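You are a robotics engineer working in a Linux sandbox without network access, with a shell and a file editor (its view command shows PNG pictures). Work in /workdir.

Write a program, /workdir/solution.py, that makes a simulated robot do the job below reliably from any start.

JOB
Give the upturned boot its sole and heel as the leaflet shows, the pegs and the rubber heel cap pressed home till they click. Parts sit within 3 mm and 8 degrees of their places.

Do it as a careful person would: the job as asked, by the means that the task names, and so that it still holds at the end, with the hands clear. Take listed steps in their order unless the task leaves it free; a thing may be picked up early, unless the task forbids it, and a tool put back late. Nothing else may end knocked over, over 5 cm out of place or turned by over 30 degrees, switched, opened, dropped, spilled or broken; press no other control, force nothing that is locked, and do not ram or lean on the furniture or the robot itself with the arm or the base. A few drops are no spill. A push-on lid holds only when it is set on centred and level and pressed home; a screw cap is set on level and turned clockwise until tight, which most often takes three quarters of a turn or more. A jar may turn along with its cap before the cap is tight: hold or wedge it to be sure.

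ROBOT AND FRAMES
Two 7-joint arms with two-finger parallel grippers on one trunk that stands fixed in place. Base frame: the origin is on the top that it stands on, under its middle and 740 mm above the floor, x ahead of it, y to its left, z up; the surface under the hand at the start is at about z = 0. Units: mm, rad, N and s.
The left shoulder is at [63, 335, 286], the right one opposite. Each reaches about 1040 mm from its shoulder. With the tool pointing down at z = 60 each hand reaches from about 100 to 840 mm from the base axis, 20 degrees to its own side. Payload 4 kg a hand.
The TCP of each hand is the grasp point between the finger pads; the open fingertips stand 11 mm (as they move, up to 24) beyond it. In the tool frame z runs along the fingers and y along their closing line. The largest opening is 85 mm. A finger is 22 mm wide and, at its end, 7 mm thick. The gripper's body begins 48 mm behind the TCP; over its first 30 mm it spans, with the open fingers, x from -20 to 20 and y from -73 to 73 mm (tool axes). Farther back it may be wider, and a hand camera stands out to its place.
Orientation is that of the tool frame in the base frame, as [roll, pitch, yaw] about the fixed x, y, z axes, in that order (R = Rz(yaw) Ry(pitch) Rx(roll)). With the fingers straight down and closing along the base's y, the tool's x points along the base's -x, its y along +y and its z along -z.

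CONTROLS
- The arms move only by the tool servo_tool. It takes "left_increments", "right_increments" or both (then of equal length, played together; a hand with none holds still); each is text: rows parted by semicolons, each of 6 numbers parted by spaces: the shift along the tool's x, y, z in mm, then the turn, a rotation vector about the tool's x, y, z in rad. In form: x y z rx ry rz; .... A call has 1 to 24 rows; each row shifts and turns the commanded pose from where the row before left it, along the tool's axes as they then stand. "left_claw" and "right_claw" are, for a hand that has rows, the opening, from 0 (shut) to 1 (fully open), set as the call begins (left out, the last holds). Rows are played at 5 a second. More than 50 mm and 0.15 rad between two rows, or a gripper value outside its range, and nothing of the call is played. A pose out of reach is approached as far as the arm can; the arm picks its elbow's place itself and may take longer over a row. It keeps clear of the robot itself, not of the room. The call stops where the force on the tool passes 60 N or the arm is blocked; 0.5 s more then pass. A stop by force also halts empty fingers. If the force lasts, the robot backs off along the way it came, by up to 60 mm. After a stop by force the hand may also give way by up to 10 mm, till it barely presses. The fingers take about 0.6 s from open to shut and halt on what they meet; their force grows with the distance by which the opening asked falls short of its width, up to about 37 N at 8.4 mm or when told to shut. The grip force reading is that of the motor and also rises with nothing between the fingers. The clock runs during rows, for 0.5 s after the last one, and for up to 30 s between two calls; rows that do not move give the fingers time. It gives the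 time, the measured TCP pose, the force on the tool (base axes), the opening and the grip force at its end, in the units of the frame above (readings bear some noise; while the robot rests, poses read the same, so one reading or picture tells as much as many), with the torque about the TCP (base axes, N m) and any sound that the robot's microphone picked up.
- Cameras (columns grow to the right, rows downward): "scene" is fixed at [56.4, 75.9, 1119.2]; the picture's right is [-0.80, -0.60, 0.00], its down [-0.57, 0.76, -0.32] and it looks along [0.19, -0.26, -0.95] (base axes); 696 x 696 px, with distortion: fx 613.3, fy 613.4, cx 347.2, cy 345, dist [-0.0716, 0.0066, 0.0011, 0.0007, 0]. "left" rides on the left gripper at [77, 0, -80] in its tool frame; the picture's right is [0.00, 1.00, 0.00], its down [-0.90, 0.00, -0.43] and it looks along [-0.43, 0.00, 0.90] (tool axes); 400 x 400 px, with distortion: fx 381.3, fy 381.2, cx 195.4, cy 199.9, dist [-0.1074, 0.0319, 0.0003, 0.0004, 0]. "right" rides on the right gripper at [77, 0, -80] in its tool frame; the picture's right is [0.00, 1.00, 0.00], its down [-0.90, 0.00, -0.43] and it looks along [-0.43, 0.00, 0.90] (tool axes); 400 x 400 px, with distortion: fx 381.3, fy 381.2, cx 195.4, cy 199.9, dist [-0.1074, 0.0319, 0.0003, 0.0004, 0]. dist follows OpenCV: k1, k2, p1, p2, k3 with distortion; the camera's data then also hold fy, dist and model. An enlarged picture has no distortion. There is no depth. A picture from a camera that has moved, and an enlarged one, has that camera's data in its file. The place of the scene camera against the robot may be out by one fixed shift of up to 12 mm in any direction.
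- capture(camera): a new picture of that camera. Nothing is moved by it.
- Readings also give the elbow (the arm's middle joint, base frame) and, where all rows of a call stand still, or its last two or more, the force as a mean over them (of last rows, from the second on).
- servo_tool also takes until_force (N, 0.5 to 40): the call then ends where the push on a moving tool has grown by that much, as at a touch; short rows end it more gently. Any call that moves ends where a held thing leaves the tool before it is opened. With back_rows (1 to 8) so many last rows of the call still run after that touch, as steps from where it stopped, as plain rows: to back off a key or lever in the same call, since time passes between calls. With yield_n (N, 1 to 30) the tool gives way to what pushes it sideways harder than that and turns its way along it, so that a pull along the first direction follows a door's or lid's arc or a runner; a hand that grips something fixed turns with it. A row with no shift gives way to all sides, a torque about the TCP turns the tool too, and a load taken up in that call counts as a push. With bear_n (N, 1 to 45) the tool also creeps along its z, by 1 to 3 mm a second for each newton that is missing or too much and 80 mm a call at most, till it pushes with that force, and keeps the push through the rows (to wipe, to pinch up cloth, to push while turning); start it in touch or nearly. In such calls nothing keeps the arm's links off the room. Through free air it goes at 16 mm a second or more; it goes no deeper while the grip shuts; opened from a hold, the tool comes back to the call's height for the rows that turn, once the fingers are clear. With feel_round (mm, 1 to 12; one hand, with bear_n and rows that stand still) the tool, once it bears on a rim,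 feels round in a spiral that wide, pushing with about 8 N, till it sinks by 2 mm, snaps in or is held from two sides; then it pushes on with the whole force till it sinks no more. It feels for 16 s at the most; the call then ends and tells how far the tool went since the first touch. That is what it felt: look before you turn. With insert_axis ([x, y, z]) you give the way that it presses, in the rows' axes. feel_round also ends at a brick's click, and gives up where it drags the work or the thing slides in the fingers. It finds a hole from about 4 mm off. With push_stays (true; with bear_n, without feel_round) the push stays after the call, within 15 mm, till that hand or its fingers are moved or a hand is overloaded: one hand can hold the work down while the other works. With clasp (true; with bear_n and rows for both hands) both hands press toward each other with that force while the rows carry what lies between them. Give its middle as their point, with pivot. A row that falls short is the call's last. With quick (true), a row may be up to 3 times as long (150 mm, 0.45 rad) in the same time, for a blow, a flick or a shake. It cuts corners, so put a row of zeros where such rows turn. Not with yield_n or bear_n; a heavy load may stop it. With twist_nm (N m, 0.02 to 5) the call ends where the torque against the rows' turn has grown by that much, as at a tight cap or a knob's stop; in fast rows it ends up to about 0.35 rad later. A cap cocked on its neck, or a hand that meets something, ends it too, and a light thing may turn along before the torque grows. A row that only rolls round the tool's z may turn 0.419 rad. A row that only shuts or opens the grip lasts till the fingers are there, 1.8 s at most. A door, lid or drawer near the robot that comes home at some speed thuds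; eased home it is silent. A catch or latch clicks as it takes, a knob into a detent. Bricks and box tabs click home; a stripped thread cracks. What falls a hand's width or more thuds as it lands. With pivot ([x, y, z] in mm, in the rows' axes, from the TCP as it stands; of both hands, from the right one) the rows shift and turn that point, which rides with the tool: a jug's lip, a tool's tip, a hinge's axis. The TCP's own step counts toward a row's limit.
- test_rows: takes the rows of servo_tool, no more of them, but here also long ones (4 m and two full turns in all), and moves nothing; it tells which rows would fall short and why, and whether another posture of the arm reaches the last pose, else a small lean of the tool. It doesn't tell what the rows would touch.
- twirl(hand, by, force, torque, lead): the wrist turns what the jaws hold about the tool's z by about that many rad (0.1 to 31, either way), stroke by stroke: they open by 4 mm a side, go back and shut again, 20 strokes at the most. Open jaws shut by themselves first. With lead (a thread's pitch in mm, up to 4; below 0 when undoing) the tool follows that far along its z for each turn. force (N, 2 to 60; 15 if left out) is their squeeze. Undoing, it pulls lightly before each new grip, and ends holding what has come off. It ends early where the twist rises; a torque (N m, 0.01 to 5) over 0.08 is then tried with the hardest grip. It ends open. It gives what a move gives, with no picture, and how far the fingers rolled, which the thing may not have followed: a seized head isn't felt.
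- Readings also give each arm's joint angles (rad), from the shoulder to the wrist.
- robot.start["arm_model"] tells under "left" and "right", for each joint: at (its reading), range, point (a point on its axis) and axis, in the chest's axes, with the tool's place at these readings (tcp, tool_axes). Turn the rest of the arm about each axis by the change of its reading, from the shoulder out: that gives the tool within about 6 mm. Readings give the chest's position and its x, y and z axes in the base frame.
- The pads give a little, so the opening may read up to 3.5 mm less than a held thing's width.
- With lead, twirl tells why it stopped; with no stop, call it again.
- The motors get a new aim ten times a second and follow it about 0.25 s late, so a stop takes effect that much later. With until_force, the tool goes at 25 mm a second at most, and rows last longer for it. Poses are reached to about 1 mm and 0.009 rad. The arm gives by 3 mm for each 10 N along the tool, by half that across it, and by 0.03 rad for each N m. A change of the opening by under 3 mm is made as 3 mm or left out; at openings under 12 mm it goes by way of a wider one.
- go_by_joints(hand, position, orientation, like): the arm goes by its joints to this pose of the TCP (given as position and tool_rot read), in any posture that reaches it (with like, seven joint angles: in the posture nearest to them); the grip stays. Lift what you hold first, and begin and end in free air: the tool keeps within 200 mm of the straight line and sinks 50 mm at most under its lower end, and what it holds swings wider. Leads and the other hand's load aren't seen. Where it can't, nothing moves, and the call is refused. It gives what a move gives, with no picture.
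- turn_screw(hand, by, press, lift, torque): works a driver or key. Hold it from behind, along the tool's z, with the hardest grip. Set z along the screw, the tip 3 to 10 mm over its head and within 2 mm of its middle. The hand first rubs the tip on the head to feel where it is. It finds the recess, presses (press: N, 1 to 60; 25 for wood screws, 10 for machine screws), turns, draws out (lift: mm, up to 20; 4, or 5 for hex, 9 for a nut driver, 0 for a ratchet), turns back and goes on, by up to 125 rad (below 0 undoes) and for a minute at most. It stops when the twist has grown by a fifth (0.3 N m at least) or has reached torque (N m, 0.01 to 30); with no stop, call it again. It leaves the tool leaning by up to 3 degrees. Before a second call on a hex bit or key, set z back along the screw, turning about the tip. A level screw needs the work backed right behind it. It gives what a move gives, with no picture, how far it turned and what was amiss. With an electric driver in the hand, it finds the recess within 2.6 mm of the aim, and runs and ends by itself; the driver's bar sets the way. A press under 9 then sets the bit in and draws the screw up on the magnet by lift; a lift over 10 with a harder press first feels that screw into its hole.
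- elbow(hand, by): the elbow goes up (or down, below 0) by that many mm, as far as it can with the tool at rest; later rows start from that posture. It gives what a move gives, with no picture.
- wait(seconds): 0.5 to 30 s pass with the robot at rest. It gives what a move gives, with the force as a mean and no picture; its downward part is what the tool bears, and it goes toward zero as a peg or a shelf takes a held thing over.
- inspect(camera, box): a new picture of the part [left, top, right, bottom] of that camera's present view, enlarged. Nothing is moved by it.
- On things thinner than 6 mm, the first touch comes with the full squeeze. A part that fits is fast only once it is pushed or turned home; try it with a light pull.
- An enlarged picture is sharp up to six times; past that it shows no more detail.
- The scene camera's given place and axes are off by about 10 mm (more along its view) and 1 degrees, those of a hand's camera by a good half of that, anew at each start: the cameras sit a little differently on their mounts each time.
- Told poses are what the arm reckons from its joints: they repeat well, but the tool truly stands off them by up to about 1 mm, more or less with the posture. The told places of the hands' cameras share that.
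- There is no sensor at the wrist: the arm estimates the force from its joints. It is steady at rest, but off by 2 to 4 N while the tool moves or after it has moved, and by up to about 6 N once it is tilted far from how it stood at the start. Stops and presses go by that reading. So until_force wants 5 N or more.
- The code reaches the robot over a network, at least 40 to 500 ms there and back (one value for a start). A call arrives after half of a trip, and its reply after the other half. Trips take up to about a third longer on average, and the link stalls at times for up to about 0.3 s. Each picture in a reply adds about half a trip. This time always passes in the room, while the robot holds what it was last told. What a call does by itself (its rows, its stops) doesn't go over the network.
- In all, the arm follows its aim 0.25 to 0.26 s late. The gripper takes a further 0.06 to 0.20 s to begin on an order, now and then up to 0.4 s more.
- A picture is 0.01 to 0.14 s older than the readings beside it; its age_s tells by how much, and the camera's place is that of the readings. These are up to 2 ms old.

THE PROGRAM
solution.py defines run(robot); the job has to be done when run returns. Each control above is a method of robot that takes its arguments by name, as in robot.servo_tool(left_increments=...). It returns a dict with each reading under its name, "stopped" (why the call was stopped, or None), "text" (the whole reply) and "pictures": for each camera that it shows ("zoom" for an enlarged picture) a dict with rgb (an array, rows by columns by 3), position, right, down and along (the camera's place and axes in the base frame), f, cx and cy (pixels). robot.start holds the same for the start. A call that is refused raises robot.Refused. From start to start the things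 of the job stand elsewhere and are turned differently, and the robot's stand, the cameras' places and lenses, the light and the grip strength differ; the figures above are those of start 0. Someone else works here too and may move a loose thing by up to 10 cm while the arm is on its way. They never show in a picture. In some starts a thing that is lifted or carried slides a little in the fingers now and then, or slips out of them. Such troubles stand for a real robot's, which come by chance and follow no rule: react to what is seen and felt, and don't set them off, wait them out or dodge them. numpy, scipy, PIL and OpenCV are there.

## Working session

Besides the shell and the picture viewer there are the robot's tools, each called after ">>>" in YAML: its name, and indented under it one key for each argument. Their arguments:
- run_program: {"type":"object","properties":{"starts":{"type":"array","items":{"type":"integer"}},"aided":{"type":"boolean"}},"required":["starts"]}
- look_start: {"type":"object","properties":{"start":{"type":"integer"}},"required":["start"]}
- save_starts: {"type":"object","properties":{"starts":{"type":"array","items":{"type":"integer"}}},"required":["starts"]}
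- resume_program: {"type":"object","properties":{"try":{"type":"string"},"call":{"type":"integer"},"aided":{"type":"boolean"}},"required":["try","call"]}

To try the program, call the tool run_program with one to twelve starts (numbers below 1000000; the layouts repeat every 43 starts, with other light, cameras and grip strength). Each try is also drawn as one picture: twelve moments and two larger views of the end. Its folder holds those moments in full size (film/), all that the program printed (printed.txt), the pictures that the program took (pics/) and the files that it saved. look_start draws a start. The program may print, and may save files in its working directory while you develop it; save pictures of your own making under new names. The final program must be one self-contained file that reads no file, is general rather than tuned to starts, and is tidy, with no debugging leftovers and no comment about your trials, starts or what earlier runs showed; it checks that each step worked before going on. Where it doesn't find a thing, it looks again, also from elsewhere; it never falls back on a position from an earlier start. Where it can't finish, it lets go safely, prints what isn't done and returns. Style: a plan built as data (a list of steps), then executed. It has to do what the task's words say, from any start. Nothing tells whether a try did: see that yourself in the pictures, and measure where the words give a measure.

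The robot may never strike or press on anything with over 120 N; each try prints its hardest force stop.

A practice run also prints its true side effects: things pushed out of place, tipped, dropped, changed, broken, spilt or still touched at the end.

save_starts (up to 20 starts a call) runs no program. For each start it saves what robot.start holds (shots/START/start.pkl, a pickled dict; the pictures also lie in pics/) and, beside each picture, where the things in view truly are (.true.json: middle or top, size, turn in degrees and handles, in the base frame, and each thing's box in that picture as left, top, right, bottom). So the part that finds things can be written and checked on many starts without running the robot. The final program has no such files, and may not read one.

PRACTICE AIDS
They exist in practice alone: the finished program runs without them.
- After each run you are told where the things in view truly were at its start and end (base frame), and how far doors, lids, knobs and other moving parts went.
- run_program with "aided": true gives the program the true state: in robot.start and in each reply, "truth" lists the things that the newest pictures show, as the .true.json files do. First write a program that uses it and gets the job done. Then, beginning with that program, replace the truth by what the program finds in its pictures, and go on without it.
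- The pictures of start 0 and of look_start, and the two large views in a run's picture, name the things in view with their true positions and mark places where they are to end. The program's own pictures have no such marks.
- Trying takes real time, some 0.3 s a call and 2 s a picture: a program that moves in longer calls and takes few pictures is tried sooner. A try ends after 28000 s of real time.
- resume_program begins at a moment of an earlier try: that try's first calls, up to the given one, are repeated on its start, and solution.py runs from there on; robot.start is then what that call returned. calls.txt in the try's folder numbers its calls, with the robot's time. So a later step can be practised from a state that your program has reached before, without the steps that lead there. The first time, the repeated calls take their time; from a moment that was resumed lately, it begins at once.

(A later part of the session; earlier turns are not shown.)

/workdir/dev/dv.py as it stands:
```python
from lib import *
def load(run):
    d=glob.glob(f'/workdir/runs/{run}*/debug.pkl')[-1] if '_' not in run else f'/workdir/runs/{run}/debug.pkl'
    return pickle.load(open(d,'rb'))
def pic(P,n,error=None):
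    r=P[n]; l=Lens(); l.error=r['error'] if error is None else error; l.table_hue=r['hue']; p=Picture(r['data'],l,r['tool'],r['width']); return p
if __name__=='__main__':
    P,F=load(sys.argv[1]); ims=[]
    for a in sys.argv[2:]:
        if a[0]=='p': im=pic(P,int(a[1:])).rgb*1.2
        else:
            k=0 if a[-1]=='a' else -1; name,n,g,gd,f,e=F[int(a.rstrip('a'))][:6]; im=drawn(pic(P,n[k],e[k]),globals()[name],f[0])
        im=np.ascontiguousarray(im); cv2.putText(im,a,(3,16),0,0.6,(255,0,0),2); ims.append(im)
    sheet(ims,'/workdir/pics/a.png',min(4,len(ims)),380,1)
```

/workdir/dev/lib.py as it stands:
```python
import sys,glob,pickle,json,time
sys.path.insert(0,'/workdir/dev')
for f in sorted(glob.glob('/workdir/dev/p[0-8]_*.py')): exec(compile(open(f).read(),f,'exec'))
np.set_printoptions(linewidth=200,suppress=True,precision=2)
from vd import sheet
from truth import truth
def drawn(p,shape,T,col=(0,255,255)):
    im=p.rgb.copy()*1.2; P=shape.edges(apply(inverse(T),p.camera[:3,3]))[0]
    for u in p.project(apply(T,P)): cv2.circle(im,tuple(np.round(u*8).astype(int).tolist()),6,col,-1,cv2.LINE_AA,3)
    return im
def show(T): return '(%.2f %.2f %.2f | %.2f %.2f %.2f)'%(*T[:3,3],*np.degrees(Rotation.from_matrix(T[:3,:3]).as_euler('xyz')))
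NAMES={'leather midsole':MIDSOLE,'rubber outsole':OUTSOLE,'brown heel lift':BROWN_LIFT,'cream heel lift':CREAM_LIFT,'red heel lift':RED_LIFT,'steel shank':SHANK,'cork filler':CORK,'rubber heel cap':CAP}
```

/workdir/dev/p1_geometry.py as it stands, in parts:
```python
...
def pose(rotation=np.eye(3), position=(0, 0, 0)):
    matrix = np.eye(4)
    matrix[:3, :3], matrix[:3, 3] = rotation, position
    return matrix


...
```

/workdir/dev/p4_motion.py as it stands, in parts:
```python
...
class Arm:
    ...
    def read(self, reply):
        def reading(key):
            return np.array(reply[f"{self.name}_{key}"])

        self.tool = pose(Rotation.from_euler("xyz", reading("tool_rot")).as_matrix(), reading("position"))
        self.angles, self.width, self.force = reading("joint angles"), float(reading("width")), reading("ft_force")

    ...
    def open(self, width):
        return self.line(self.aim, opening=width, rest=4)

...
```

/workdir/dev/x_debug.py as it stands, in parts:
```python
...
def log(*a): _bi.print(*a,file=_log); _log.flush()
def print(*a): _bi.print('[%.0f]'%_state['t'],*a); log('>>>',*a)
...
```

```bash
cd /workdir; cat > dev/lg.sh <<'EOF'
#!/bin/sh
# lg.sh RUN_startN 'step regex' [max lines]
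awk -v p="$2" '/^STEP/{on=($0~p)} on' /workdir/runs/$1/log.txt | sed -e 's/stopped in row/row/; s/(right hand)//; s/(left hand)//; s/; the commanded pose.*line, as[a-z ]*//; s/; the commanded pose is now the measured one//; s/the force on the tool changed by as much as was asked/FORCE/; s/  */ /g' | cut -c1-${4:-210} | head -${3:-60}
EOF
chmod +x dev/lg.sh; dev/lg.sh 017_start17 'peg 2' 50
```

```text
STEP peg 2
 r travel t150 #52 [ 219. -146.2 186. ] err [-0.28 -0.15 -0.29 -0.09 -0.12 -0.01] w14.8 F[-0. 1. -1.] 
 fit19 PEG_BLOCK p[22] (241.23 -155.70 -0.29 | -0.01 0.03 92.79) sup 0.99 moved [ 1.24 0.39 -0.29 -0.01 0.03 2.79]
 grip right (0.00 0.00 45.10 | 180.00 0.00 -45.00) cost 0.0
 r travel t157 #54 [ 241.2 -155.6 93.8] err [-0.2 0.31 0.11 -0.17 -0.1 0.18] w14.8 F[-1. -0. 0.] 
 r line t159 #55 [ 241.2 -155.6 93.8] err [-0.26 0.23 0.11 -0.17 -0.1 0.18] w18.0 F[-1. -0. 0.] {'opening': 18.0} 
 fit20 PEG p[23] (242.10 -155.15 3.35 | 0.20 -0.01 92.79) sup 0.88 moved [ 0.49 -0.96 -0.36 0.21 -0.04 -0. ]
 r line t160 #57 [ 242.3 -155.1 70.5] err [-0.7 0.05 -0.05 0.06 0.13 0.06] w18.0 F[-1. -0. 0.] {'until_force': 15.0} 
 r line t162 #58 [ 242.3 -155.1 48.5] err [-0.34 -0.3 0.35 0.06 0.13 0.06] w18.0 F[-1. -0. -0.] {'until_force': 8.0} 
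 r line t164 #59 [ 242.3 -155.1 48.5] err [-0.34 -0.3 0.35 0.06 0.13 0.06] w5.5 F[-1. -0. -0.] {'opening': 0.0} 
 r line t166 #60 [ 242.3 -155.1 98.5] err [-0.24 0.41 -0.05 0.06 0.25 0.06] w5.5 F[-1. 0. -1.] 
 fit21 PEG p[24] (241.34 -155.85 54.08 | 0.63 -0.02 92.79) sup 0.69 moved [-0.27 1.29 0.33 0.51 0.07 -0. ]
 fit22 PEG p[24] (241.53 -155.69 54.49 | 0.85 0.16 92.79) sup 0.69 moved [-0.07 1.02 0.74 0.73 0.26 0. ]
 r travel t172 #63 [329.3 105. 207.1] err [ 0.22 0.06 0.39 -0.12 -0.03 -0.16] w5.5 F[-0. -0. -1.] 
 fit23 PEG p[25] (329.03 104.65 162.25 | -0.31 0.23 89.97) sup 0.38 moved [-0.12 0. -0.02 -0.25 0.12 -0. ]
 fit24 PEG p[25] (328.96 104.81 162.27 | -0.07 0.11 89.98) sup 0.00 moved [0. 0. 0. 0. 0. 0.]
 r travel t177 #66 [ 242.3 -155.1 108.5] err [-0.08 0.13 -0.05 0.06 0.25 -0.11] w5.5 F[-0. -0. 0.] 
 r line t182 #67 [ 242.3 -155.1 48.5] err [-0.63 -0.32 0.05 0.06 0.25 -0.11] w5.5 F[-1. 0. -1.] {'until_force': 6.0} 
 r line t184 #68 [ 242.3 -155.1 48.5] err [-0.35 -0.16 -0.05 0.06 0.25 -0.11] w14.8 F[-1. 1. -1.] {'opening': 14.5} 
 r line t185 #69 [ 242.3 -155.1 93.5] err [-0. -0.08 -0.65 0.06 0.36 -0.11] w14.8 F[-2. 0. -1.] 
>>> peg 2: it was not seen in the hand
 r travel t187 #70 [ 258.9 -122.5 183.6] err [ 0.19 -0.22 -0.39 0.21 0.11 -0.11] w14.8 F[-2. 0. -1.] 
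 fit25 PEG_BLOCK p[26] (240.51 -155.43 -0.23 | -0.12 -0.12 92.69) sup 0.98 moved [-0.07 -0.03 -0.23 -0.12 -0.12 2.69]
 grip right (0.00 0.00 45.10 | 180.00 0.00 -60.00) cost 0.0
 r travel t190 #72 [ 240.3 -155.6 93.9] err [-0.11 0.13 -0.12 0.05 -0.17 -0.19] w14.8 F[-0. 1. -1.] 
 r line t192 #73 [ 240.3 -155.6 93.9] err [-0.22 -0.07 -0.12 0.05 -0.17 -0.19] w18.0 F[ 0. 1. -1.] {'opening': 18.0} 
 fit26 PEG p[27] (240.78 -155.43 3.66 | 0.02 -0.09 92.69) sup 1.00 moved [ 0. -0.32 -0.11 0.14 0.03 -0. ]
 r line t194 #75 [ 240.8 -155.5 70.8] err [-0.38 -0.17 0.16 0. -0.03 -0.19] w18.0 F[-1. -1. -1.] {'until_force': 15.0} 
 r line t196 #76 [ 240.8 -155.5 48.8] err [ 0.06 -0.08 0.86 0. -0.03 -0.19] w18.0 F[-1. -1. -0.] {'until_force': 8.0} 
 r line t198 #77 [ 240.8 -155.5 48.8] err [-0.03 -0.14 0.86 0. -0.03 -0.19] w6.1 F[-1. -1. -0.] {'opening': 0.0} 
 r line t200 #78 [ 240.8 -155.5 98.8] err [ 0.12 0.19 0.76 0. -0.03 -0.19] w6.1 F[-2. -1. -1.] 
 fit27 PEG p[28] (240.48 -155.45 53.81 | 0.51 0.17 92.69) sup 0.89 moved [ 0.29 0.45 0.05 0.49 0.26 -0. ]
 r travel t205 #81 [328.9 104.5 206.8] err [ 0.47 -0.2 0.75 -0.13 -0.01 0.09] w6.1 F[-1. -1. -1.] 
 fit28 PEG p[29] (329.15 105.05 161.87 | -0.29 0.39 104.72) sup 0.40 moved [-0.09 -0.07 -0.04 -0.23 0.27 -0. ]
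 fit29 PEG p[29] (328.89 104.87 161.36 | -0.58 0.22 104.72) sup 0.40 moved [-0.25 0.32 -0.55 -0.52 0.1 -0. ]
 r travel t211 #84 [ 240.8 -155.5 108.8] err [-0.08 0.31 0.56 0.23 0.08 -0.02] w6.1 F[-0. -0. 0.] 
 r line t215 #85 [ 240.8 -155.5 48.8] err [-0.06 -0.28 0.56 0.23 0.08 -0.02] w6.1 F[-0. 1. -0.] {'until_force': 6.0} 
 r line t217 #86 [ 240.8 -155.5 48.8] err [-0.28 -0.3 0.46 -0.12 0.08 0.09] w14.8 F[ 0. 1. -0.] {'opening': 15.1} 
 r line t218 #87 [ 240.8 -155.5 93.8] err [ 0.32 0.44 -0.64 -0.12 0.08 0.09] w14.8 F[-1. -0. -1.] 
>>> peg 2: it was not seen in the hand
 r travel t223 #88 [ 217.7 -146.6 186. ] err [-0.21 0.03 -0.27 -0.01 -0. -0.22] w14.8 F[-1. 1. -2.] 
 fit30 PEG_BLOCK p[30] (240.10 -155.12 -0.22 | -0.02 -0.03 92.78) sup 0.99 moved [ 0.95 0.77 -0.22 -0.01 -0.03 2.78]
 grip right (0.00 0.00 45.10 | 180.00 0.00 -30.00) cost 0.0
 r travel t231 #90 [ 240.1 -155.2 93.9] err [-0.56 0.08 -0.02 -0.09 0.08 0.1 ] w14.8 F[-0. 1. -0.] 
 r line t233 #91 [ 240.1 -155.2 93.9] err [-0.42 0.13 0.08 -0.09 0.08 0.1 ] w18.0 F[-0. 1. -0.] {'opening': 18.0} 
 fit31 PEG p[31] (241.68 -152.78 2.85 | 0.11 0.58 92.78) sup 0.85 moved [ 2.44 -1.73 -0.93 0.13 0.61 -0. ]
 r line t235 #93 [ 241.8 -152.1 69.9] err [-0.53 0.07 -0.05 -0.19 0.16 0.04] w18.0 F[-2. 0. -2.] {'until_force': 15.0} 
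 r line t237 #94 [ 241.8 -152.3 48. ] err [-0.5 -0.59 0.55 0.1 -0.13 0.1 ] w18.0 F[-1. 0. -2.] {'until_force': 8.0} 
 r line t238 #95 [ 241.8 -152.3 48. ] err [ 0.49 0.03 0.55 0.1 -0.13 0.1 ] w6.1 F[-1. 0. -1.] {'opening': 0.0} 
 r line t241 #96 [ 241.8 -152.3 98. ] err [-0.41 -0.19 0.25 0.1 -0.07 0.1 ] w6.1 F[-0. 0. -2.] 
```

```bash
cd /workdir; dev/lg.sh 017_start17 'midsole' 70; dev/lg.sh 017_start17 'cap' 70 260
```

```text
STEP leather midsole
 r travel t390 #183 [156.4 88.6 211.6] err [-0.51 -0.46 -0.29 0.14 0.11 -0.12] w50.8 F[-1. 0. -0.] 
 fit57 MIDSOLE p[54] (127.16 157.18 -0.18 | -0.43 1.70 -56.13) sup 1.00 moved [-1.81 -3.25 -7.63 -0.4 1.7 -2.12]
 grip right (51.86 -1.24 20.95 | 180.00 9.77 180.00) cost 0.0
 r travel t395 #185 [152.1 118.7 66.1] err [ 0.34 -0.14 0.38 -0.09 -0.12 -0.27] w50.8 F[-1. -1. -1.] 
 r line t397 #186 [152.1 118.7 66.1] err [ 0.19 -0.12 0.3 -0.09 -0.12 -0.27] w67.6 F[-2. -1. -1.] {'opening': 67.7} 
 fit58 MIDSOLE p[54, 55] (128.08 156.42 1.45 | -0.07 2.38 -56.22) sup 1.00 moved [ 1.22 0.14 0.73 0.36 0.68 -0.09]
 r line t399 #188 [154.7 114.4 43.1] err [-0.43 -0.11 0.28 0.16 0.12 0.2 ] w67.6 F[-1. -0. -0.] {'until_force': 15.0} 
 r line t401 #189 [156.3 112.1 21.3] err [-0.01 -0.31 0.91 0.15 0.12 0.09] w67.6 F[-1. -1. -1.] {'until_force': 8.0} 
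 r line t403 #190 [156.3 112.1 21.3] err [-0.26 -0. -0.37 0.16 0.12 0.2 ] w55.7 F[-1. -2. 1.] {'opening': 0.0} 
 r line t405 #191 [156.3 112.1 71.3] err [ 0.19 -0. 0.28 0.15 0.12 0.09] w55.7 F[-2. -0. -2.] 
 fit59 MIDSOLE p[56] (127.60 156.02 50.60 | 0.05 2.35 -56.09) sup 1.00 moved [ 0.43 -0.52 -0.09 0.12 -0.03 0.02]
 r travel t409 #194 [315.9 75.4 211.7] err [-0.64 -0.02 0.9 0.21 -0. -0.16] w55.7 F[-0. 0. -1.] 
 fit60 MIDSOLE p[57] (316.17 126.30 188.74 | -0.35 0.26 -89.93) sup 0.98 moved [-0.21 -0.18 0.01 -0.11 0.26 0.13]
 r line t411 #196 [316.2 75.2 195.5] err [ 0.01 -0.05 -0.36 0.19 -0.15 0.03] w55.7 F[-1. -0. -1.] {'until_force': 8.0} 
 r line t414 #197 [316.2 75.2 165.8] err [ -2.52 0.3 -17.84 0.19 -0.03 0.03] w55.7 F[-2. -1. 1.] {'until_force': 6.0} row 11 : FORCE
>>> leather midsole: it met something on its way down
 r line t415 #198 [316.2 75.2 183.8] err [ 0.73 0.44 -0.33 0.2 0.08 0.09] w55.7 F[-2. -1. 1.] {'opening': 0.0} 
 r line t417 #199 [316.2 75.2 218.8] err [ 0.43 0.04 -0.28 0.2 0.2 0.09] w55.7 F[-1. -0. -1.] {'until_force': 15.0} 
 fit61 MIDSOLE p[58] (317.04 126.98 199.54 | 0.15 2.85 -89.91) sup 0.34 moved [ 0.79 0.67 -0.92 0.32 2.65 0.4 ]
 fit62 MIDSOLE p[58] (316.96 127.47 207.74 | -0.17 10.13 -90.34) sup 0.95 moved [ 0.55 0.04 -2.91 0.01 9.93 -0.01]
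 r travel t419 #201 [316.1 77.8 209.3] err [ 0.14 -0.72 0.21 0.07 -0.19 -0.13] w55.7 F[-0. -0. -2.] 
 fit63 MIDSOLE p[59] (316.29 126.77 188.99 | -0.03 -0.10 -90.06) sup 0.94 moved [0.07 0.36 0.11 0.08 0.09 0.02]
 r line t420 #203 [315.8 77.9 193.2] err [ 0.23 -0.08 0.11 -0.01 -0.1 -0.12] w55.7 F[-1. -0. -2.] {'until_force': 8.0} 
 r line t423 #204 [315.8 77.9 167. ] err [ -4.09 0.09 -11.52 -0.01 0.13 -0.12] w55.7 F[-0. 0. -1.] {'until_force': 6.0} row 13 : FORCE
>>> leather midsole: it met something on its way down
 r line t425 #205 [315.8 77.9 179.2] err [ 0.08 0.22 -0.03 -0.01 0.02 -0.12] w55.7 F[-0. -0. -1.] {'opening': 0.0} 
 r line t427 #206 [315.8 77.9 214.2] err [-0.25 -0.18 -0.33 -0.01 0.02 -0.12] w55.7 F[ 0. -0. -3.] {'until_force': 15.0} 
 fit64 MIDSOLE p[60] (316.06 126.65 195.86 | 0.18 1.48 -89.64) sup 0.24 moved [ 0.3 0.12 -0.75 0.2 1.46 0.42]
 fit65 MIDSOLE p[60] (316.46 126.35 204.66 | -0.22 8.72 -90.02) sup 0.97 moved [ 1.09 0.07 -2.07 -0.2 8.7 0.06]
 r travel t428 #208 [315.7 80.3 206.3] err [ 0.43 0.27 0.03 -0.19 0.01 0.03] w55.7 F[-0. -1. -2.] 
 fit66 MIDSOLE p[61] (316.82 127.43 188.80 | 0.29 -0.00 -90.13) sup 0.96 moved [-0.26 -0.28 -0.11 0.11 -0.01 -0.01]
 r line t430 #210 [316. 80.1 190.5] err [ 0.13 -0.31 0.22 -0.25 0.11 0.04] w55.7 F[-0. -0. -2.] {'until_force': 8.0} 
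 r line t433 #211 [316. 80.1 167.4] err [-4.35 -0.21 -8.22 0.14 -0. -0.11] w55.7 F[-1. -1. -1.] {'until_force': 6.0} row 13 : FORCE
>>> leather midsole: it met something on its way down
 r line t434 #212 [316. 80.1 176.7] err [ 0.1 -0.21 -0.05 0.14 -0.12 -0.11] w55.7 F[-2. -0. -1.] {'opening': 0.0} 
 r line t436 #213 [316. 80.1 211.7] err [ 0.45 -0.01 -0.25 0.14 -0. -0.11] w55.7 F[-1. -0. -3.] {'until_force': 15.0} 
 fit67 MIDSOLE p[62] (316.76 126.75 194.64 | 0.22 -0.10 -89.80) sup 0.13 moved [ 0.56 0.48 0.39 0.4 -0.1 0.35]
 fit68 MIDSOLE p[62] (316.15 128.10 200.89 | -0.11 -0.04 -89.66) sup 0.41 moved [-0.78 0.1 6.55 0.07 -0.04 0.49]
 r travel t441 #216 [156.3 112.1 81.3] err [-0.12 -0.31 0.02 0.01 0.18 -0.08] w55.7 F[-1. 0. -1.] 
 r line t445 #217 [156.3 112.1 21.3] err [ 0.32 -0.11 -0.24 -0.12 -0.11 -0.14] w55.7 F[-2. 1. 1.] {'until_force': 6.0} 
 r line t447 #218 [156.3 112.1 21.3] err [ 0.45 -0.33 0.55 -0.12 -0.11 -0.14] w64.7 F[-2. 0. -2.] {'opening': 64.7} 
 r line t448 #219 [156.3 112.1 66.3] err [ 0.05 0.02 0.3 -0.12 -0.11 -0.14] w64.7 F[-2. -0. -2.] 
>>> leather midsole: it was not seen in the hand
 r travel t451 #220 [163.2 70.4 204. ] err [-0.03 0.17 -0.14 0.09 0.11 -0. ] w64.7 F[-1. -0. -2.] 
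 fit69 MIDSOLE p[63] (126.78 156.14 -0.20 | -0.31 1.75 -55.38) sup 1.00 moved [-0.39 -1.82 -0.1 -0.29 1.75 -1.38]
 grip right (62.96 -0.93 22.27 | 180.00 9.77 180.00) cost 0.4
 r travel t454 #222 [158.8 108.7 65.5] err [0.34 0.55 0.25 0.01 0.06 0.05] w64.7 F[-1. -0. -1.] 
 r line t455 #223 [158.8 108.7 65.5] err [-0.24 0.16 0.23 0.01 0.06 0.05] w71.3 F[-1. 0. -1.] {'opening': 70.3} 
 fit70 MIDSOLE p[63, 64] (126.99 155.75 1.10 | -0.14 2.26 -55.44) sup 1.00 moved [ 0.5 -0.16 0.62 0.17 0.51 -0.06]
 r line t457 #225 [160.9 105.1 42.7] err [-0.51 -0.33 0.16 0.06 -0.11 -0.03] w70.8 F[-1. -1. -0.] {'until_force': 15.0} 
 r line t459 #226 [162.5 102.7 20.9] err [-0.11 0.27 0.8 0.06 -0.11 -0.03] w70.8 F[-1. -0. -1.] {'until_force': 8.0} 
 r line t461 #227 [162.5 102.7 20.9] err [ 0.42 0.23 -0.08 -0.12 0.01 -0.04] w58.0 F[-1. -0. 2.] {'opening': 0.0} 
 r line t463 #228 [162.5 102.7 70.9] err [ 0.56 0.2 -0.09 -0.12 0.12 -0.04] w58.0 F[-1. 0. -1.] 
 fit71 MIDSOLE p[65] (126.94 155.89 51.41 | 0.49 2.49 -55.52) sup 0.99 moved [ 0.04 -0.17 0.02 0.63 0.12 -0.08]
 r travel t467 #231 [316.2 64.4 211.4] err [-0.09 0.75 0.4 0.17 0.31 -0.14] w58.0 F[-2. -1. -1.] 
 fit72 MIDSOLE p[66] (317.16 126.84 189.25 | 0.10 0.47 -89.96) sup 0.98 moved [-0.03 -0.07 -0.07 0.29 0.16 0.12]
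 r line t469 #233 [316.3 64.4 195.4] err [ 0.37 -0.11 0.16 -0.3 -0.04 0.19] w58.0 F[-1. -1. -1.] {'until_force': 8.0} 
 r line t473 #234 [316.3 64.4 167.5] err [ 0.6 -0.23 -0.82 0.1 -0.27 0.19] w58.0 F[-2. -3. -1.] {'until_force': 6.0} 
 r line t475 #235 [316.3 64.4 167.5] err [ 1.03 -0.43 -0.69 0.1 -0.27 0.19] w67.3 F[-2. -1. -1.] {'opening': 67.0} 
 r line t476 #236 [316.3 64.4 212.5] err [ 0.76 -0.33 -1.05 -0.01 -0.04 0.19] w67.3 F[-1. -1. -1.] 
 fit73 MIDSOLE p[67] (317.28 127.06 143.01 | 0.31 0.02 -89.50) sup 0.92 moved [-0.25 1.39 0.33 0.31 0.02 0.68]
STEP rubber heel cap
 r travel t621 #313 [ 359. -304.7 142.7] err [-0.24 0.03 -0.09 -0.05 -0.12 -0.12] w57.1 F[-1. 0. -1.] 
 fit94 CAP p[88] (365.38 -321.05 15.83 | -0.00 0.09 -92.84) sup 0.95 moved [-0.57 -0.41 -1.19 -0. 0.09 -2.84]
 grip right (12.61 0.00 22.51 | 180.00 0.00 90.00) cost 0.0
 r travel t628 #315 [ 364.7 -333.8 83.3] err [-0.24 0.26 -0.38 -0. -0.11 0.2 ] w57.1 F[-1. -0. -1.] 
 r line t629 #316 [ 364.7 -333.8 83.3] err [-0.34 0.16 -0.48 -0. -0.11 0.2 ] w57.1 F[-1. -0. -2.] {'opening': 58.8} 
 fit95 CAP p[88, 89] (365.66 -321.61 16.16 | -0.05 0.27 -92.89) sup 0.92 moved [ 0.56 0.3 0.29 -0.04 0.18 -0.06]
 r line t631 #318 [ 365. -334.4 60.6] err [-0.15 -0.11 0.12 -0.18 -0.07 0.14] w57.1 F[-1. 0. -1.] {'until_force': 15.0} 
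 r line t633 #319 [ 365. -334.3 38.6] err [ 0.06 -0.01 0.41 -0.18 -0.13 0.14] w57.1 F[-1. -1. -0.] {'until_force': 8.0} 
 r line t635 #320 [ 365. -334.3 38.6] err [-0.26 -0.4 0.32 -0.12 -0.07 0.14] w44.7 F[-1. -1. -0.] {'opening': 0.0} 
 r line t637 #321 [ 365. -334.3 88.6] err [-0.04 -0.01 0.51 -0.12 -0.07 0.14] w44.7 F[-1. -1. -2.] 
 fit96 CAP p[90] (364.61 -321.03 65.42 | -1.49 -0.48 -92.25) sup 0.91 moved [-0.99 -0.99 -0.37 -1.44 -0.76 0.64]
 r travel t644 #324 [317.1 113.4 211.7] err [-0.87 -0.4 -0.18 0.08 0.01 -0.17] w44.7 F[-1. 0. -1.] 
 fit97 CAP p[91] (315.36 127.44 188.58 | -0.68 -0.49 -89.55) sup 0.95 moved [-0.25 -0.33 -0.62 -0.69 -0.57 0.46]
 r line t645 #326 [317.2 113. 196.4] err [ 0.2 -0.74 -0.22 0.01 0.25 -0.08] w46.7 F[-2. -0. -1.] {'until_force': 8.0} 
 r line t662 #327 [317.2 113. 196.4] err [-3.1 -1.6 7.49 -0.09 0.56 1.06] w46.7 F[ 2. -6. 6.] {'bear_n': 20.0, 'feel_round': 4.0, 'insert_axis': ''} the right tool went since the first touch: [-2.8, 1.0, -1.6]
>>> rubber heel cap: it did not find its way in
 r line t664 #328 [317.2 113. 196.4] err [-3.1 -1.6 7.49 -0.09 0.56 1.06] w46.7 F[ 2. -6. 6.] {'opening': 0.0} 
 r line t666 #329 [317.2 113. 231.4] err [-8.09 -4.21 10.87 0.14 -0.02 1.02] w46.7 F[-0. -1. -2.] {'until_force': 15.0} 
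 fit98 CAP p[92] (309.51 131.22 197.71 | 1.26 1.15 -91.83) sup 0.95 moved [ 0.41 -0.2 0.35 1.3 0.96 -0.65]
 r travel t667 #331 [317.8 113.7 212. ] err [-0.17 -0.34 -0.51 -0.04 -0.25 -0.2 ] w46.7 F[-1. -0. -1.] 
 fit99 CAP p[93] (317.04 127.29 189.72 | -0.37 0.35 -90.42) sup 0.98 moved [-0.11 0.49 -0.02 -0.12 0.39 -0.43]
 r line t668 #333 [317.3 113.7 196. ] err [-0.06 -0.03 0.62 0.05 0.03 -0.05] w46.7 F[-2. -1. -1.] {'until_force': 8.0} 
 r line t681 #334 [317.3 113.7 196. ] err [-1.49 -0.14 9.2 0.05 -0.88 0.29] w46.7 F[-2. -0. 0.] {'bear_n': 20.0, 'feel_round': 4.0, 'insert_axis': ''} row 2 : it sank and bears again, or is held from two sides the right tool went since the first touch: [0.0, -
 r line t683 #335 [315.9 113.8 186.8] err [ 0. -0. 0.1 0. 0. 0. ] w55.7 F[-2. -0. -0.] {'opening': 55.7} 
 r line t684 #336 [315.9 113.8 231.8] err [-0.3 0.2 0. 0. 0. 0. ] w55.7 F[-1. -1. 0.] 
 fit100 CAP p[94] (316.45 127.05 165.43 | 0.14 0.44 -91.06) sup 0.97 moved [-0.18 -0.54 0.97 0.14 0.44 -0.88]
>>> The sole and the heel are fitted.
 r line t687 #338 [315.9 113.8 291.8] err [ 0.2 -0. -0.4 0. 0. 0. ] w55.7 F[-1. -1. -2.] {'until_force': 10.0} 
>>> pictures 95 real 443
```

```bash
cd /workdir; grep "since the first" runs/017_start*/log.txt | sed 's/.*F\[/F[/; s/{.*}//; s/stopped in row 2//; s/; the commanded.*one//' | cut -c1-170; dev/lg.sh 017_start0 'peg 3' 40 170 | grep -v "line\|travel"; dev/lg.sh 017_start5 'shank' 32 190
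```

```text
F[-0.  0.  2.]   (right hand): it sank and bears again, or is held from two sides the right tool went since the first touch: [0.4, 0.5, -6.1] heard: snap
F[0. 1. 1.]   (right hand): it sank and bears again, or is held from two sides the right tool went since the first touch: [0.6, 0.4, -6.0] heard: snap
F[-2. -0. -1.]   (left hand): it sank and bears again, or is held from two sides the left tool went since the first touch: [-0.3, -0.1, -6.1] heard: snap
F[ 0. -0.  1.]   (left hand): it sank and bears again, or is held from two sides the left tool went since the first touch: [0.4, -0.2, -6.3] heard: snap
F[-0. -0. -0.]   (left hand): it sank and bears again, or is held from two sides the left tool went since the first touch: [0.5, -0.3, -6.1] heard: snap
F[-0.  0.  1.]   (right hand): it sank and bears again, or is held from two sides the right tool went since the first touch: [-0.1, -0.2, -6.2] heard: snap
F[-2. -0.  1.]   (right hand): it sank and bears again, or is held from two sides the right tool went since the first touch: [0.1, 0.0, -6.4] heard: snap
F[-2.  0.  0.]   (right hand): it sank and bears again, or is held from two sides the right tool went since the first touch: [0.4, 0.1, -6.2] heard: snap
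F[ 2. -6.  6.]   the right tool went since the first touch: [-2.8, 1.0, -1.6]
F[-2. -0.  0.]   (right hand): it sank and bears again, or is held from two sides the right tool went since the first touch: [0.0, -0.2, -3.0] heard: snap
F[-0. -1.  0.]   (left hand): it sank and bears again, or is held from two sides the left tool went since the first touch: [0.5, -1.3, -6.7] heard: snap
F[0. 0. 0.]   (left hand): it sank and bears again, or is held from two sides the left tool went since the first touch: [1.1, -0.6, -7.0] heard: snap
F[-2. -1.  1.]   (left hand): it sank and bears again, or is held from two sides the left tool went since the first touch: [0.7, -0.8, -8.6] heard: snap
STEP peg 3
 fit25 PEG_BLOCK p[27] (216.31 -394.41 -0.18 | -0.12 0.06 101.62) sup 1.00 moved [ 1. 0.64 -0.18 -0.12 0.06 -0.38]
>>> peg 3: no peg is left in the block
 fit26 PEG_BLOCK p[28] (216.36 -394.15 -0.16 | -0.14 0.03 101.60) sup 0.99 moved [ 0.26 -0.08 -0.16 -0.14 0.03 -0.4 ]
>>> peg 3: no peg is left in the block
 fit27 PEG_BLOCK p[29] (216.28 -394.20 -0.17 | -0.12 0.04 101.61) sup 0.99 moved [ 0.75 -0.17 -0.17 -0.12 0.04 -0.39]
>>> peg 3: no peg is left in the block
 fit28 PEG_BLOCK p[30] (216.41 -394.18 -0.15 | -0.14 0.00 101.60) sup 0.98 moved [ 0.29 -0.26 -0.15 -0.14 0. -0.4 ]
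>>> peg 3: no peg is left in the block
 fit29 PEG_BLOCK p[31] (216.34 -394.23 -0.17 | -0.13 0.04 101.61) sup 0.99 moved [ 0.3 0.14 -0.17 -0.13 0.04 -0.39]
>>> peg 3: no peg is left in the block
 fit30 PEG_BLOCK p[32] (216.35 -394.11 -0.16 | -0.12 0.04 101.59) sup 0.99 moved [-0.19 -0.06 -0.16 -0.12 0.04 -0.41]
 grip left (-0.00 -0.00 45.10 | 180.00 0.00 180.00) cost 0.0
 fit31 PEG p[33] (208.22 -355.43 3.70 | 0.04 0.00 101.59) sup 1.00 moved [-0.49 0.14 -0.11 0.17 -0.04 0. ]
 fit32 PEG p[34] (209.64 -355.25 53.69 | 0.17 0.04 101.59) sup 0.82 moved [ 0.02 -1.17 -0.01 0.13 -0.08 -0. ]
 fit33 PEG p[34] (209.61 -355.08 53.39 | 0.18 0.15 101.59) sup 0.82 moved [ 0.23 -1.18 -0.3 0.14 0.03 -0.01]
 fit34 PEG p[35] (317.12 -74.86 162.77 | 0.03 -0.65 104.80) sup 0.46 moved [-0.01 1.07 -0.12 0.14 -0.81 0.01]
 fit35 PEG p[35] (316.96 -74.22 161.59 | -0.07 -0.22 104.80) sup 0.50 moved [ 0.78 1.09 -1.3 0.05 -0.37 0.01]
>>> peg 3: it was not seen in the hand
 fit36 PEG_BLOCK p[36] (216.25 -394.64 -0.12 | -0.12 0.02 101.57) sup 0.99 moved [ 0.36 -0.15 -0.12 -0.12 0.02 -0.43]
STEP steel shank
 l travel t207 #89 [329.9 330.2 330. ] err [-0.2 0. -0.5 -0.32 0.17 0. ] w14.7 F[-0. -0. 0.] 
 r travel t212 #90 [ 361.7 -358.9 137.8] err [-0.13 -0.21 0.13 -0.05 -0.12 0.19] w85.0 F[-2. -1. 0.] 
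 fit32 SHANK p[32] (382.82 -346.08 16.24 | -0.01 -0.01 90.86) sup 1.00 moved [ 0.05 -0.13 -0.76 -0.01 -0.01 0.86]
 grip right (-0.00 -0.00 23.65 | 180.00 0.00 180.00) cost 0.0
 r travel t222 #92 [ 382.8 -346.1 84.9] err [-0.09 -0.09 -0.01 0.03 0.01 -0.04] w85.0 F[ 0. 0. -0.] 
 r line t224 #93 [ 382.8 -346.1 84.9] err [-0.08 -0.29 -0.11 0.03 0.01 -0.04] w23.4 F[ 0. 0. -0.] {'opening': 24.0} 
 fit33 SHANK p[32, 33] (382.87 -346.08 16.23 | -0.27 -0.11 90.95) sup 1.00 moved [-0. -0.05 -0.01 -0.26 -0.1 0.09]
 r line t226 #95 [ 382.7 -346.2 61.9] err [-0.47 -0.05 -0.32 -0.23 0.11 0.05] w23.4 F[-0. 0. 1.] {'until_force': 15.0} 
 r line t228 #96 [ 382.8 -346.1 39.9] err [-0.23 0.16 0.58 -0.23 0.11 0.05] w23.4 F[-0. -0. -1.] {'until_force': 8.0} 
 r line t229 #97 [ 382.8 -346.1 39.9] err [-0.23 0.06 0.68 -0.23 0.11 0.05] w11.9 F[-0. -0. -0.] {'opening': 0.0} 
 r line t231 #98 [ 382.8 -346.1 89.9] err [-0.03 -0.03 0.38 -0.18 0.11 0.05] w11.9 F[-1. -1. -2.] 
 fit34 SHANK p[34] (382.81 -345.96 66.65 | -0.94 -0.26 90.88) sup 1.00 moved [ 0.32 0.2 0.11 -0.62 -0.15 -0.07]
 r travel t234 #100 [ 316.7 -137.7 192.4] err [-218.82 66.6 -41.32 14.88 -0.89 178.68] w0.0 F[-1. -0. -2.] stopped : the held thing left the tool heard: thud
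>>> steel shank: the right arm was stopped on its way: stopped : the held thing left the tool
 r line t236 #101 [ 383.1 -346.4 270.3] err [0. 0. 0.1 0. 0. 0. ] w0.0 F[-1. 0. -2.] {'opening': 0.0} 
 r travel t239 #102 [ 369.8 -326.2 129.3] err [ 0.03 0.42 -0.13 0.03 -0. -0.18] w0.0 F[ 0. -1. 0.] 
 r travel t242 #104 [ 296.2 -142.7 279.3] err [-0.33 0.41 -0.84 0.24 -0.12 -0.1 ] w0.0 F[ 0. -1. -0.] 
 r travel t244 #106 [ 310.8 -327.5 137.8] err [ 0.02 -0.13 0.4 0.12 0.11 -0.08] w0.0 F[ 1. -0. 2.] 
 fit35 SHANK p[37] (323.32 -355.00 1.67 | -0.00 0.01 94.91) sup 1.00 moved [ -0.59 0.69 -15.33 -0. 0.01 -1.09]
 grip right (-0.00 -0.00 23.65 | 180.00 0.00 180.00) cost 0.0
 r travel t248 #108 [ 323.3 -355. 70.3] err [ 0.01 0.11 -0.18 0.14 -0.01 -0.29] w0.0 F[-1. -0. 0.] 
 r line t249 #109 [ 323.3 -355. 70.3] err [-0.1 0.2 -0.18 0.09 -0.01 0.23] w24.1 F[-2. -0. 0.] {'opening': 24.0} 
 fit36 SHANK p[37, 38] (323.27 -354.89 1.95 | -0.22 -0.15 94.93) sup 1.00 moved [ 0.11 0.04 0.27 -0.22 -0.16 0.02]
 r line t251 #111 [ 323.1 -355. 47.6] err [-0.19 0.8 0.29 -0.13 0.15 0.25] w24.1 F[-0. -0. -0.] {'until_force': 15.0} 
 r line t253 #112 [ 323.2 -355. 25.6] err [-0.06 -0.14 -6.41 -0.01 0.15 0.25] w24.1 F[-0. -1. 2.] {'until_force': 8.0} row 8 : FORCE
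>>> steel shank: the fingers met something on their way down
 r line t255 #113 [ 323.2 -355. 67. ] err [ 0.23 -0.01 0.1 -0.01 0.15 0.25] w24.1 F[-1. -0. -2.] {'until_force': 15.0} 
 r travel t259 #114 [ 320.2 -331. 122.4] err [ 0.32 0.11 0.27 -0.02 -0.12 0.12] w24.1 F[ 0. -1. -1.] 
 fit37 SHANK p[39] (323.22 -354.92 1.27 | -0.01 0.00 94.78) sup 1.00 moved [ 0.27 -0.13 -0.41 -0.01 0. -1.22]
 grip right (-3.43 -0.00 23.41 | 180.00 8.00 180.00) cost 1.0
 r travel t264 #116 [ 324. -364.8 70.5] err [ 0.15 -0.65 -0.42 -0.04 0.09 0.04] w24.1 F[-0. 0. -1.] 
```

```bash
cd /workdir; dev/lg.sh 017_start13 'peg 2' 6 170;  dev/lg.sh 017_start13 'peg 3' 18 170; dev/lg.sh 017_start13 'outsole' 26 170
```

```text
STEP peg 2
 l travel t149 #53 [ 92.4 -177.8 191.7] err [ 0.71 0.65 0.32 0.24 0.11 -0.09] w13.9 F[ 0. 0. -1.] 
 fit20 PEG_BLOCK p[22] (86.53 -196.59 -0.08 | 0.00 0.04 106.05) sup 1.00 moved [ 2.11 0.13 -0.08 0. 0.04 -1.95]
 grip left (0.00 -0.00 45.10 | -180.00 0.00 -165.00) cost 0.0
 l travel t156 #55 [ 86.5 -196.5 94. ] err [-294.94 -531.69 -285.97 -0.26 0.14 -58.83] w13.9 F[ 0. -2. -2.] 
>>> peg 2: the left arm refused a move: it found no way there; nothing moved
STEP peg 3
 l travel t192 #74 [ 97. -179.8 191.7] err [ 0.03 -0.04 0.29 0.06 -0.18 0.1 ] w15.0 F[ 1. -1. -3.] 
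 fit27 PEG_BLOCK p[28] (86.50 -196.24 -0.06 | 0.01 0.02 105.98) sup 1.00 moved [ 3.79 -0.38 -0.06 0.01 0.02 -2.02]
 grip left (-1.11 -4.13 44.73 | -180.00 10.00 -105.00) cost 1.2
 l travel t200 #76 [ 109.6 -234.5 93. ] err [ 0.31 -0.05 0.05 0.09 0.03 -0.11] w15.0 F[ 1. 0. -1.] 
 l line t202 #77 [ 109.6 -234.5 93. ] err [ 0.31 -0.05 0.05 0.09 0.09 -0.11] w18.0 F[ 1. 0. -1.] {'opening': 18.0} 
 fit28 PEG p[29] (97.70 -234.83 3.81 | 0.14 -0.02 105.98) sup 1.00 moved [-0.2 -0.18 -0.15 0.13 -0.03 0. ]
 l line t203 #79 [ 105.9 -234.7 70.2] err [-0.15 0.03 0.01 0.09 0.17 -0.11] w18.0 F[-1. -0. 0.] {'until_force': 15.0} 
 l line t205 #80 [ 102.1 -234.7 48.5] err [ -0.11 0.03 -21.79 0.09 0.23 -0.11] w18.0 F[-1. -0. 0.] {'until_force': 8.0} 
>>> peg 3: the fingers met something on their way down
 l line t207 #81 [ 102.1 -234.7 83.5] err [ -0.12 -0.37 -21.28 0.09 0.23 -0.11] w18.0 F[-1. -2. -2.] {'until_force': 15.0} 
 l travel t213 #82 [ 92.3 -177.8 191.7] err [ 0.5 0.21 0.14 -0.06 0.17 -0.09] w18.0 F[ 0. 0. -4.] 
 fit29 PEG_BLOCK p[30] (86.39 -196.50 -0.11 | 0.01 0.02 105.98) sup 1.00 moved [-0.85 -0.23 -0.11 0.01 0.02 -2.02]
 grip left (0.00 -4.27 44.73 | 180.00 10.00 -90.00) cost 1.2
 l travel t220 #84 [ 109. -231.6 92.9] err [-0.08 0.2 0.06 -0.09 -0.07 -0.12] w18.0 F[-1. -1. -2.] 
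 l line t222 #85 [ 109. -231.6 92.9] err [-0.12 0.2 -0.14 -0.21 -0.07 -0.12] w18.0 F[-1. -1. -2.] {'opening': 18.0} 
 fit30 PEG p[31] (97.73 -234.49 3.65 | 0.19 -0.12 105.98) sup 1.00 moved [ 0.3 -0.49 -0.25 0.17 -0.14 0. ]
 l line t223 #87 [ 105.8 -232.3 70. ] err [-0.29 -0.26 0.68 -0.21 0.1 0.02] w18.0 F[ 1. -1. -2.] {'until_force': 15.0} 
STEP rubber outsole
 r travel t346 #156 [ 320.8 -259.9 330. ] err [-0.88 0.57 -0.5 -0.09 0.17 -0.13] w64.9 F[ 1. 1. -1.] 
 l travel t350 #157 [363.8 130. 217.2] err [-0.1 0.24 0.53 -0.06 -0. -0.08] w15.0 F[ 1. -1. -0.] 
 fit49 OUTSOLE p[50] (320.60 50.81 7.84 | 2.36 1.87 51.34) sup 0.94 moved [ 0.09 -1.38 0.68 2.4 1.81 -2.7 ]
 grip left (62.96 -0.93 22.27 | 180.00 -9.77 0.00) cost 1.9
 l travel t358 #159 [359.4 93.4 72.5] err [ 0.29 -0.22 0.48 0.11 0.02 0.05] w15.0 F[-1. -1. -0.] 
 l line t360 #160 [359.4 93.4 72.5] err [ 0.16 -0.24 0.36 0.11 0.02 0.05] w70.7 F[-1. -1. -0.] {'opening': 70.3} 
 fit50 OUTSOLE p[50, 51] (320.68 50.75 8.80 | 3.06 2.44 51.48) sup 0.94 moved [ 0.09 -0.02 0.17 0.69 0.58 0.12]
 l line t361 #162 [361.2 96.5 50.1] err [-0.03 -0.42 -0.1 -0.19 0.19 0.07] w70.7 F[-1. -0. 1.] {'until_force': 15.0} 
 l line t363 #163 [362.1 99.4 28.3] err [-0.09 -0.87 1.03 -0.08 0.19 0.07] w70.7 F[-0. -3. -1.] {'until_force': 8.0} 
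 l line t366 #164 [362.1 99.4 28.3] err [ 0.39 0.23 -0.38 -0.01 0.07 -0.04] w28.9 F[ 1. -1. 1.] {'opening': 0.0} 
 l line t367 #165 [362.1 99.4 28.3] err [ 0.1 0.17 0.29 -0.01 0.07 -0.04] w70.0 F[-0. -2. -1.] {'opening': 70.3} 
>>> rubber outsole: the fingers did not close on it
 l line t369 #166 [362.1 99.4 63.3] err [-0.75 0.22 0.18 -0.06 0.02 -0.03] w70.0 F[ 0. -2. -2.] {'until_force': 15.0} 
 l travel t371 #167 [354.3 112.9 217.9] err [ 0.27 -0.31 0. -0.22 -0.06 0.04] w70.0 F[ 0. -0. -1.] 
 fit51 OUTSOLE p[52] (321.80 50.47 7.66 | 2.35 1.54 51.99) sup 0.98 moved [-1.5 -1.29 0.27 2.38 1.5 -2.05]
 grip left (55.33 -1.24 21.24 | 180.00 0.23 0.00) cost 2.8
 l travel t374 #169 [360.2 93.2 72.3] err [-0.46 -0. -0.01 0.09 0.17 0.02] w70.0 F[ 0. -2. -1.] 
 l line t376 #170 [360.2 93.2 72.3] err [-0.4 0.07 -0.12 0.09 0.17 0.02] w67.3 F[ 0. -2. -1.] {'opening': 67.7} 
 fit52 OUTSOLE p[52, 53] (321.66 50.68 8.94 | 3.22 2.28 52.08) sup 0.97 moved [0.18 0.2 0.26 0.87 0.74 0.05]
 l line t377 #172 [359.6 93.5 49.8] err [-0.2 -0.48 0.55 -0.15 0.11 0.12] w67.3 F[-0. -2. -0.] {'until_force': 15.0} 
 l line t379 #173 [358.1 93.5 27.9] err [-0.17 -0.27 0.79 -0.15 0.11 0.12] w67.3 F[-0. 2. -2.] {'until_force': 8.0} 
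 l line t382 #174 [358.1 93.5 27.9] err [ 0.09 0.54 -0.67 0.09 -0. 0.18] w27.2 F[-1. -2. 2.] {'opening': 0.0} 
 l line t384 #175 [358.1 93.5 27.9] err [-0.14 -0.24 -0.11 0.09 -0. 0.18] w68.0 F[-0. 0. -1.] {'opening': 67.7} 
>>> rubber outsole: the fingers did not close on it
 l line t385 #176 [358.1 93.5 62.9] err [-0.01 0.41 -0.16 -0.03 -0.01 0.18] w68.0 F[-3. 1. -1.] {'until_force': 15.0} 
```

```bash
cd /workdir; python3 dev/dv.py 017_start13 49 50 52 p54; cp pics/a.png pics/b.png;  python3 dev/dv.py 017_start0 p27 p32 31 34;  cp pics/a.png pics/c.png; python3 dev/dv.py 017_start5 p35 p36 35 36; python3 -c "
import cv2,numpy as np
cv2.imwrite('pics/a.png',np.vstack([cv2.imread('pics/%s.png'%k) for k in 'bca']))"
```

```text
(no output)
```

View /workdir/pics/a.png

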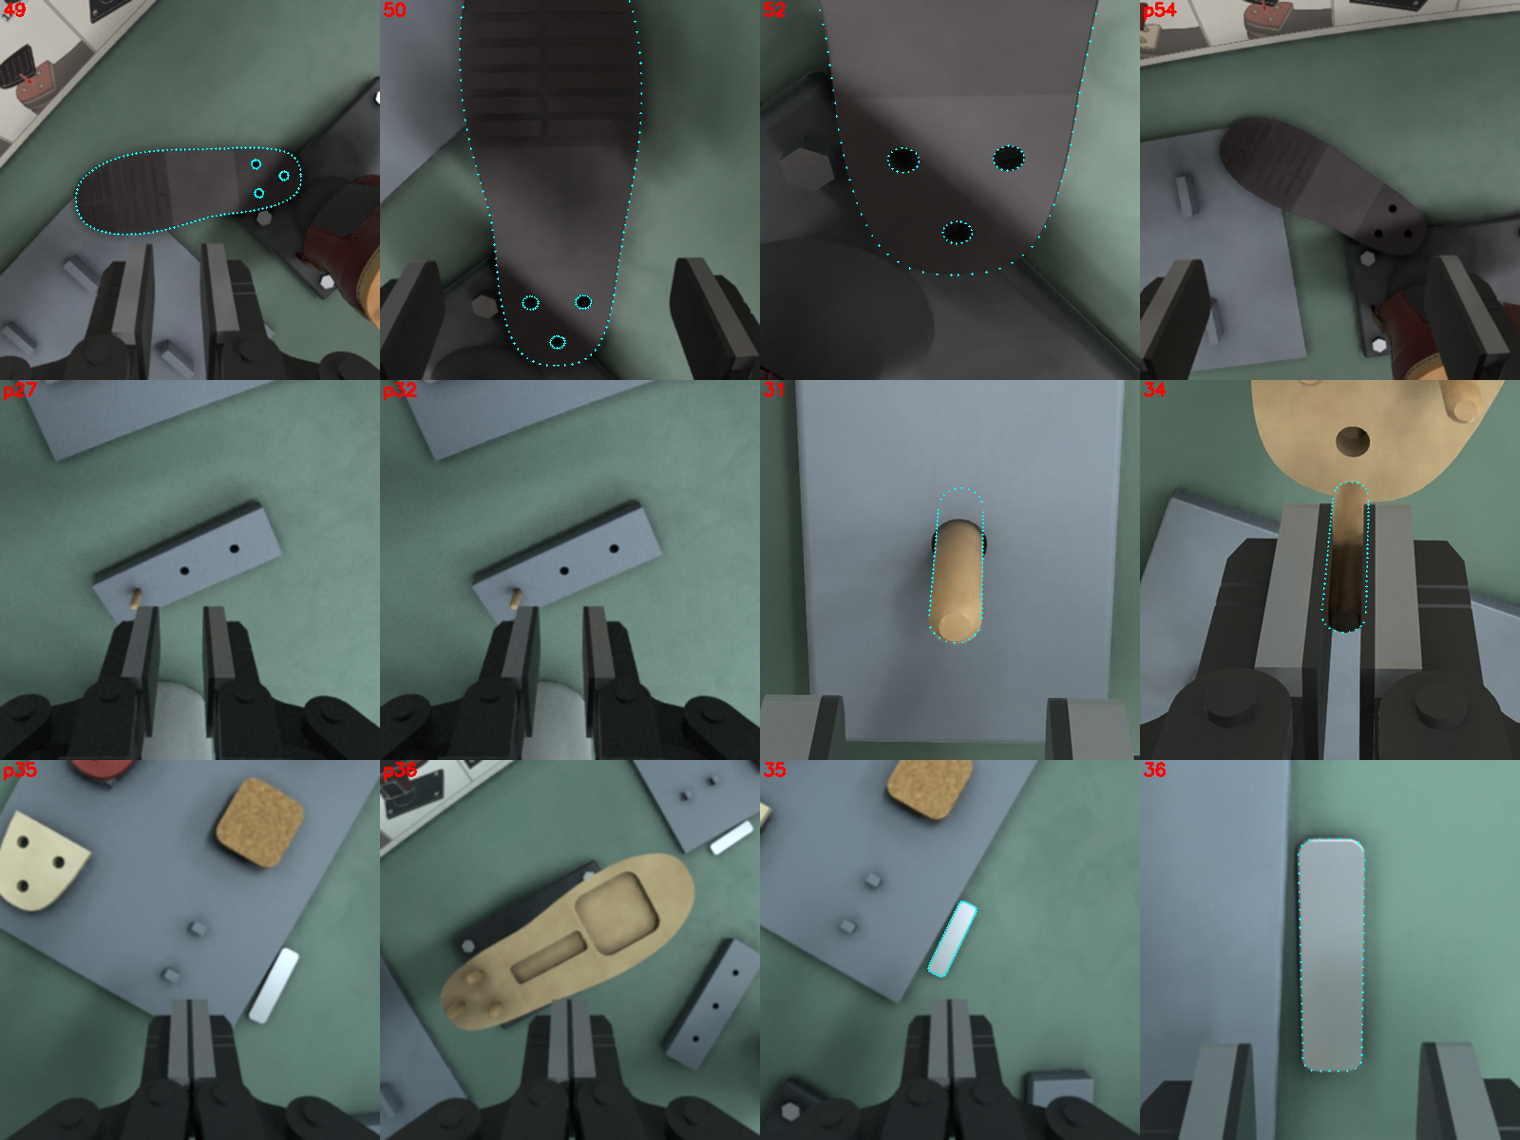

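```bash
cd /workdir; cat > solution.py <<'EOF'
def say(tag,r):
    print(tag,r["t"],r["left_position"],r["left_ft_force"],r["left_width"],r["left_grip_force"],r["stopped"],r.get("heard"))
def run(robot):
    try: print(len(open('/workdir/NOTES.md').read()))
    except Exception as e: print(e)
    robot.capture(camera="left")
    for w in (62,56,52,45,0):
        r=robot.servo_tool(left_increments=";".join(["0 0 0 0 0 0"]*4),left_claw=w/85); say(w,r)
        robot.capture(camera="left")
EOF
```

```text
(no output)
```

>>> resume_program:
  try: "017_start13"
  call: 163

```text
start 13: the program ran to its end; ended at 372 s after 11 calls; force stops 0; side effects: outsole is still touched; picture: runs/018_start13/film.png
truly, at the start (base frame, mm): leather midsole middle [143.0, 114.0, 7.0], turned 12.0 degrees; rubber outsole middle [370.0, 113.0, 14.0], turned 51.0 degrees; brown heel lift middle [411.0, -382.0, 19.0], turned -86.0 degrees; cream heel lift middle [399.0, -213.0, 19.0], turned -86.0 degrees; red heel lift middle [405.0, -298.0, 19.0], turned -86.0 degrees; steel shank middle [300.0, -220.0, 19.0], turned -86.0 degrees; cork filler middle [306.0, -305.0, 19.0], turned -86.0 degrees; beech peg middle [76.0, -158.0, 21.0], turned -74.0 degrees; beech peg middle [86.0, -197.0, 21.0], turned -74.0 degrees; beech peg middle [97.0, -235.0, 21.0], turned -74.0 degrees; rubber heel cap middle [311.0, -390.0, 21.0], turned -86.0 degrees; leaflet middle [591.0, 88.0, 133.0], turned -90.0 degrees; heel board middle [351.0, -302.0, 9.0], turned -86.0 degrees; spindle middle [346.0, -856.0, 24.0], turned -90.0 degrees
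truly, at the end (base frame, mm): leather midsole middle [267.0, -4.0, 150.0], turned -90.0 degrees; rubber outsole middle [370.0, 114.0, 14.0], turned 52.0 degrees; brown heel lift middle [411.0, -382.0, 19.0], turned -86.0 degrees; cream heel lift middle [399.0, -213.0, 19.0], turned -86.0 degrees; red heel lift middle [405.0, -298.0, 19.0], turned -86.0 degrees; beech peg middle [255.0, 54.0, 152.0], turned -45.0 degrees; beech peg middle [279.0, 54.0, 152.0], turned -77.0 degrees; beech peg middle [267.0, 76.0, 152.0], turned -120.0 degrees; rubber heel cap middle [311.0, -390.0, 21.0], turned -86.0 degrees; sole board middle [327.0, 267.0, 14.0], turned -90.0 degrees; leaflet middle [591.0, 88.0, 133.0], turned -90.0 degrees; heel board middle [351.0, -302.0, 9.0], turned -86.0 degrees; peg block middle [87.0, -196.0, 8.0], turned -74.0 degrees
2879
62 364.8 [361.7, 99.2, 27.4] [-1.1, -2.9, -0.2] 62.6 0.1 None None
56 366.5 [361.6, 99.2, 27.5] [-1.2, -1.9, 0.2] 54.7 0.6 None None
52 368.1 [361.6, 99.2, 27.6] [-1.5, -1.5, 0.0] 51.3 1.1 None None
45 370.0 [361.7, 99.0, 28.2] [-0.3, -1.7, 1.3] 42.5 4.0 None None
0 372.1 [362.2, 99.2, 29.4] [-0.6, -0.8, 3.4] 28.9 42.6 None None
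```

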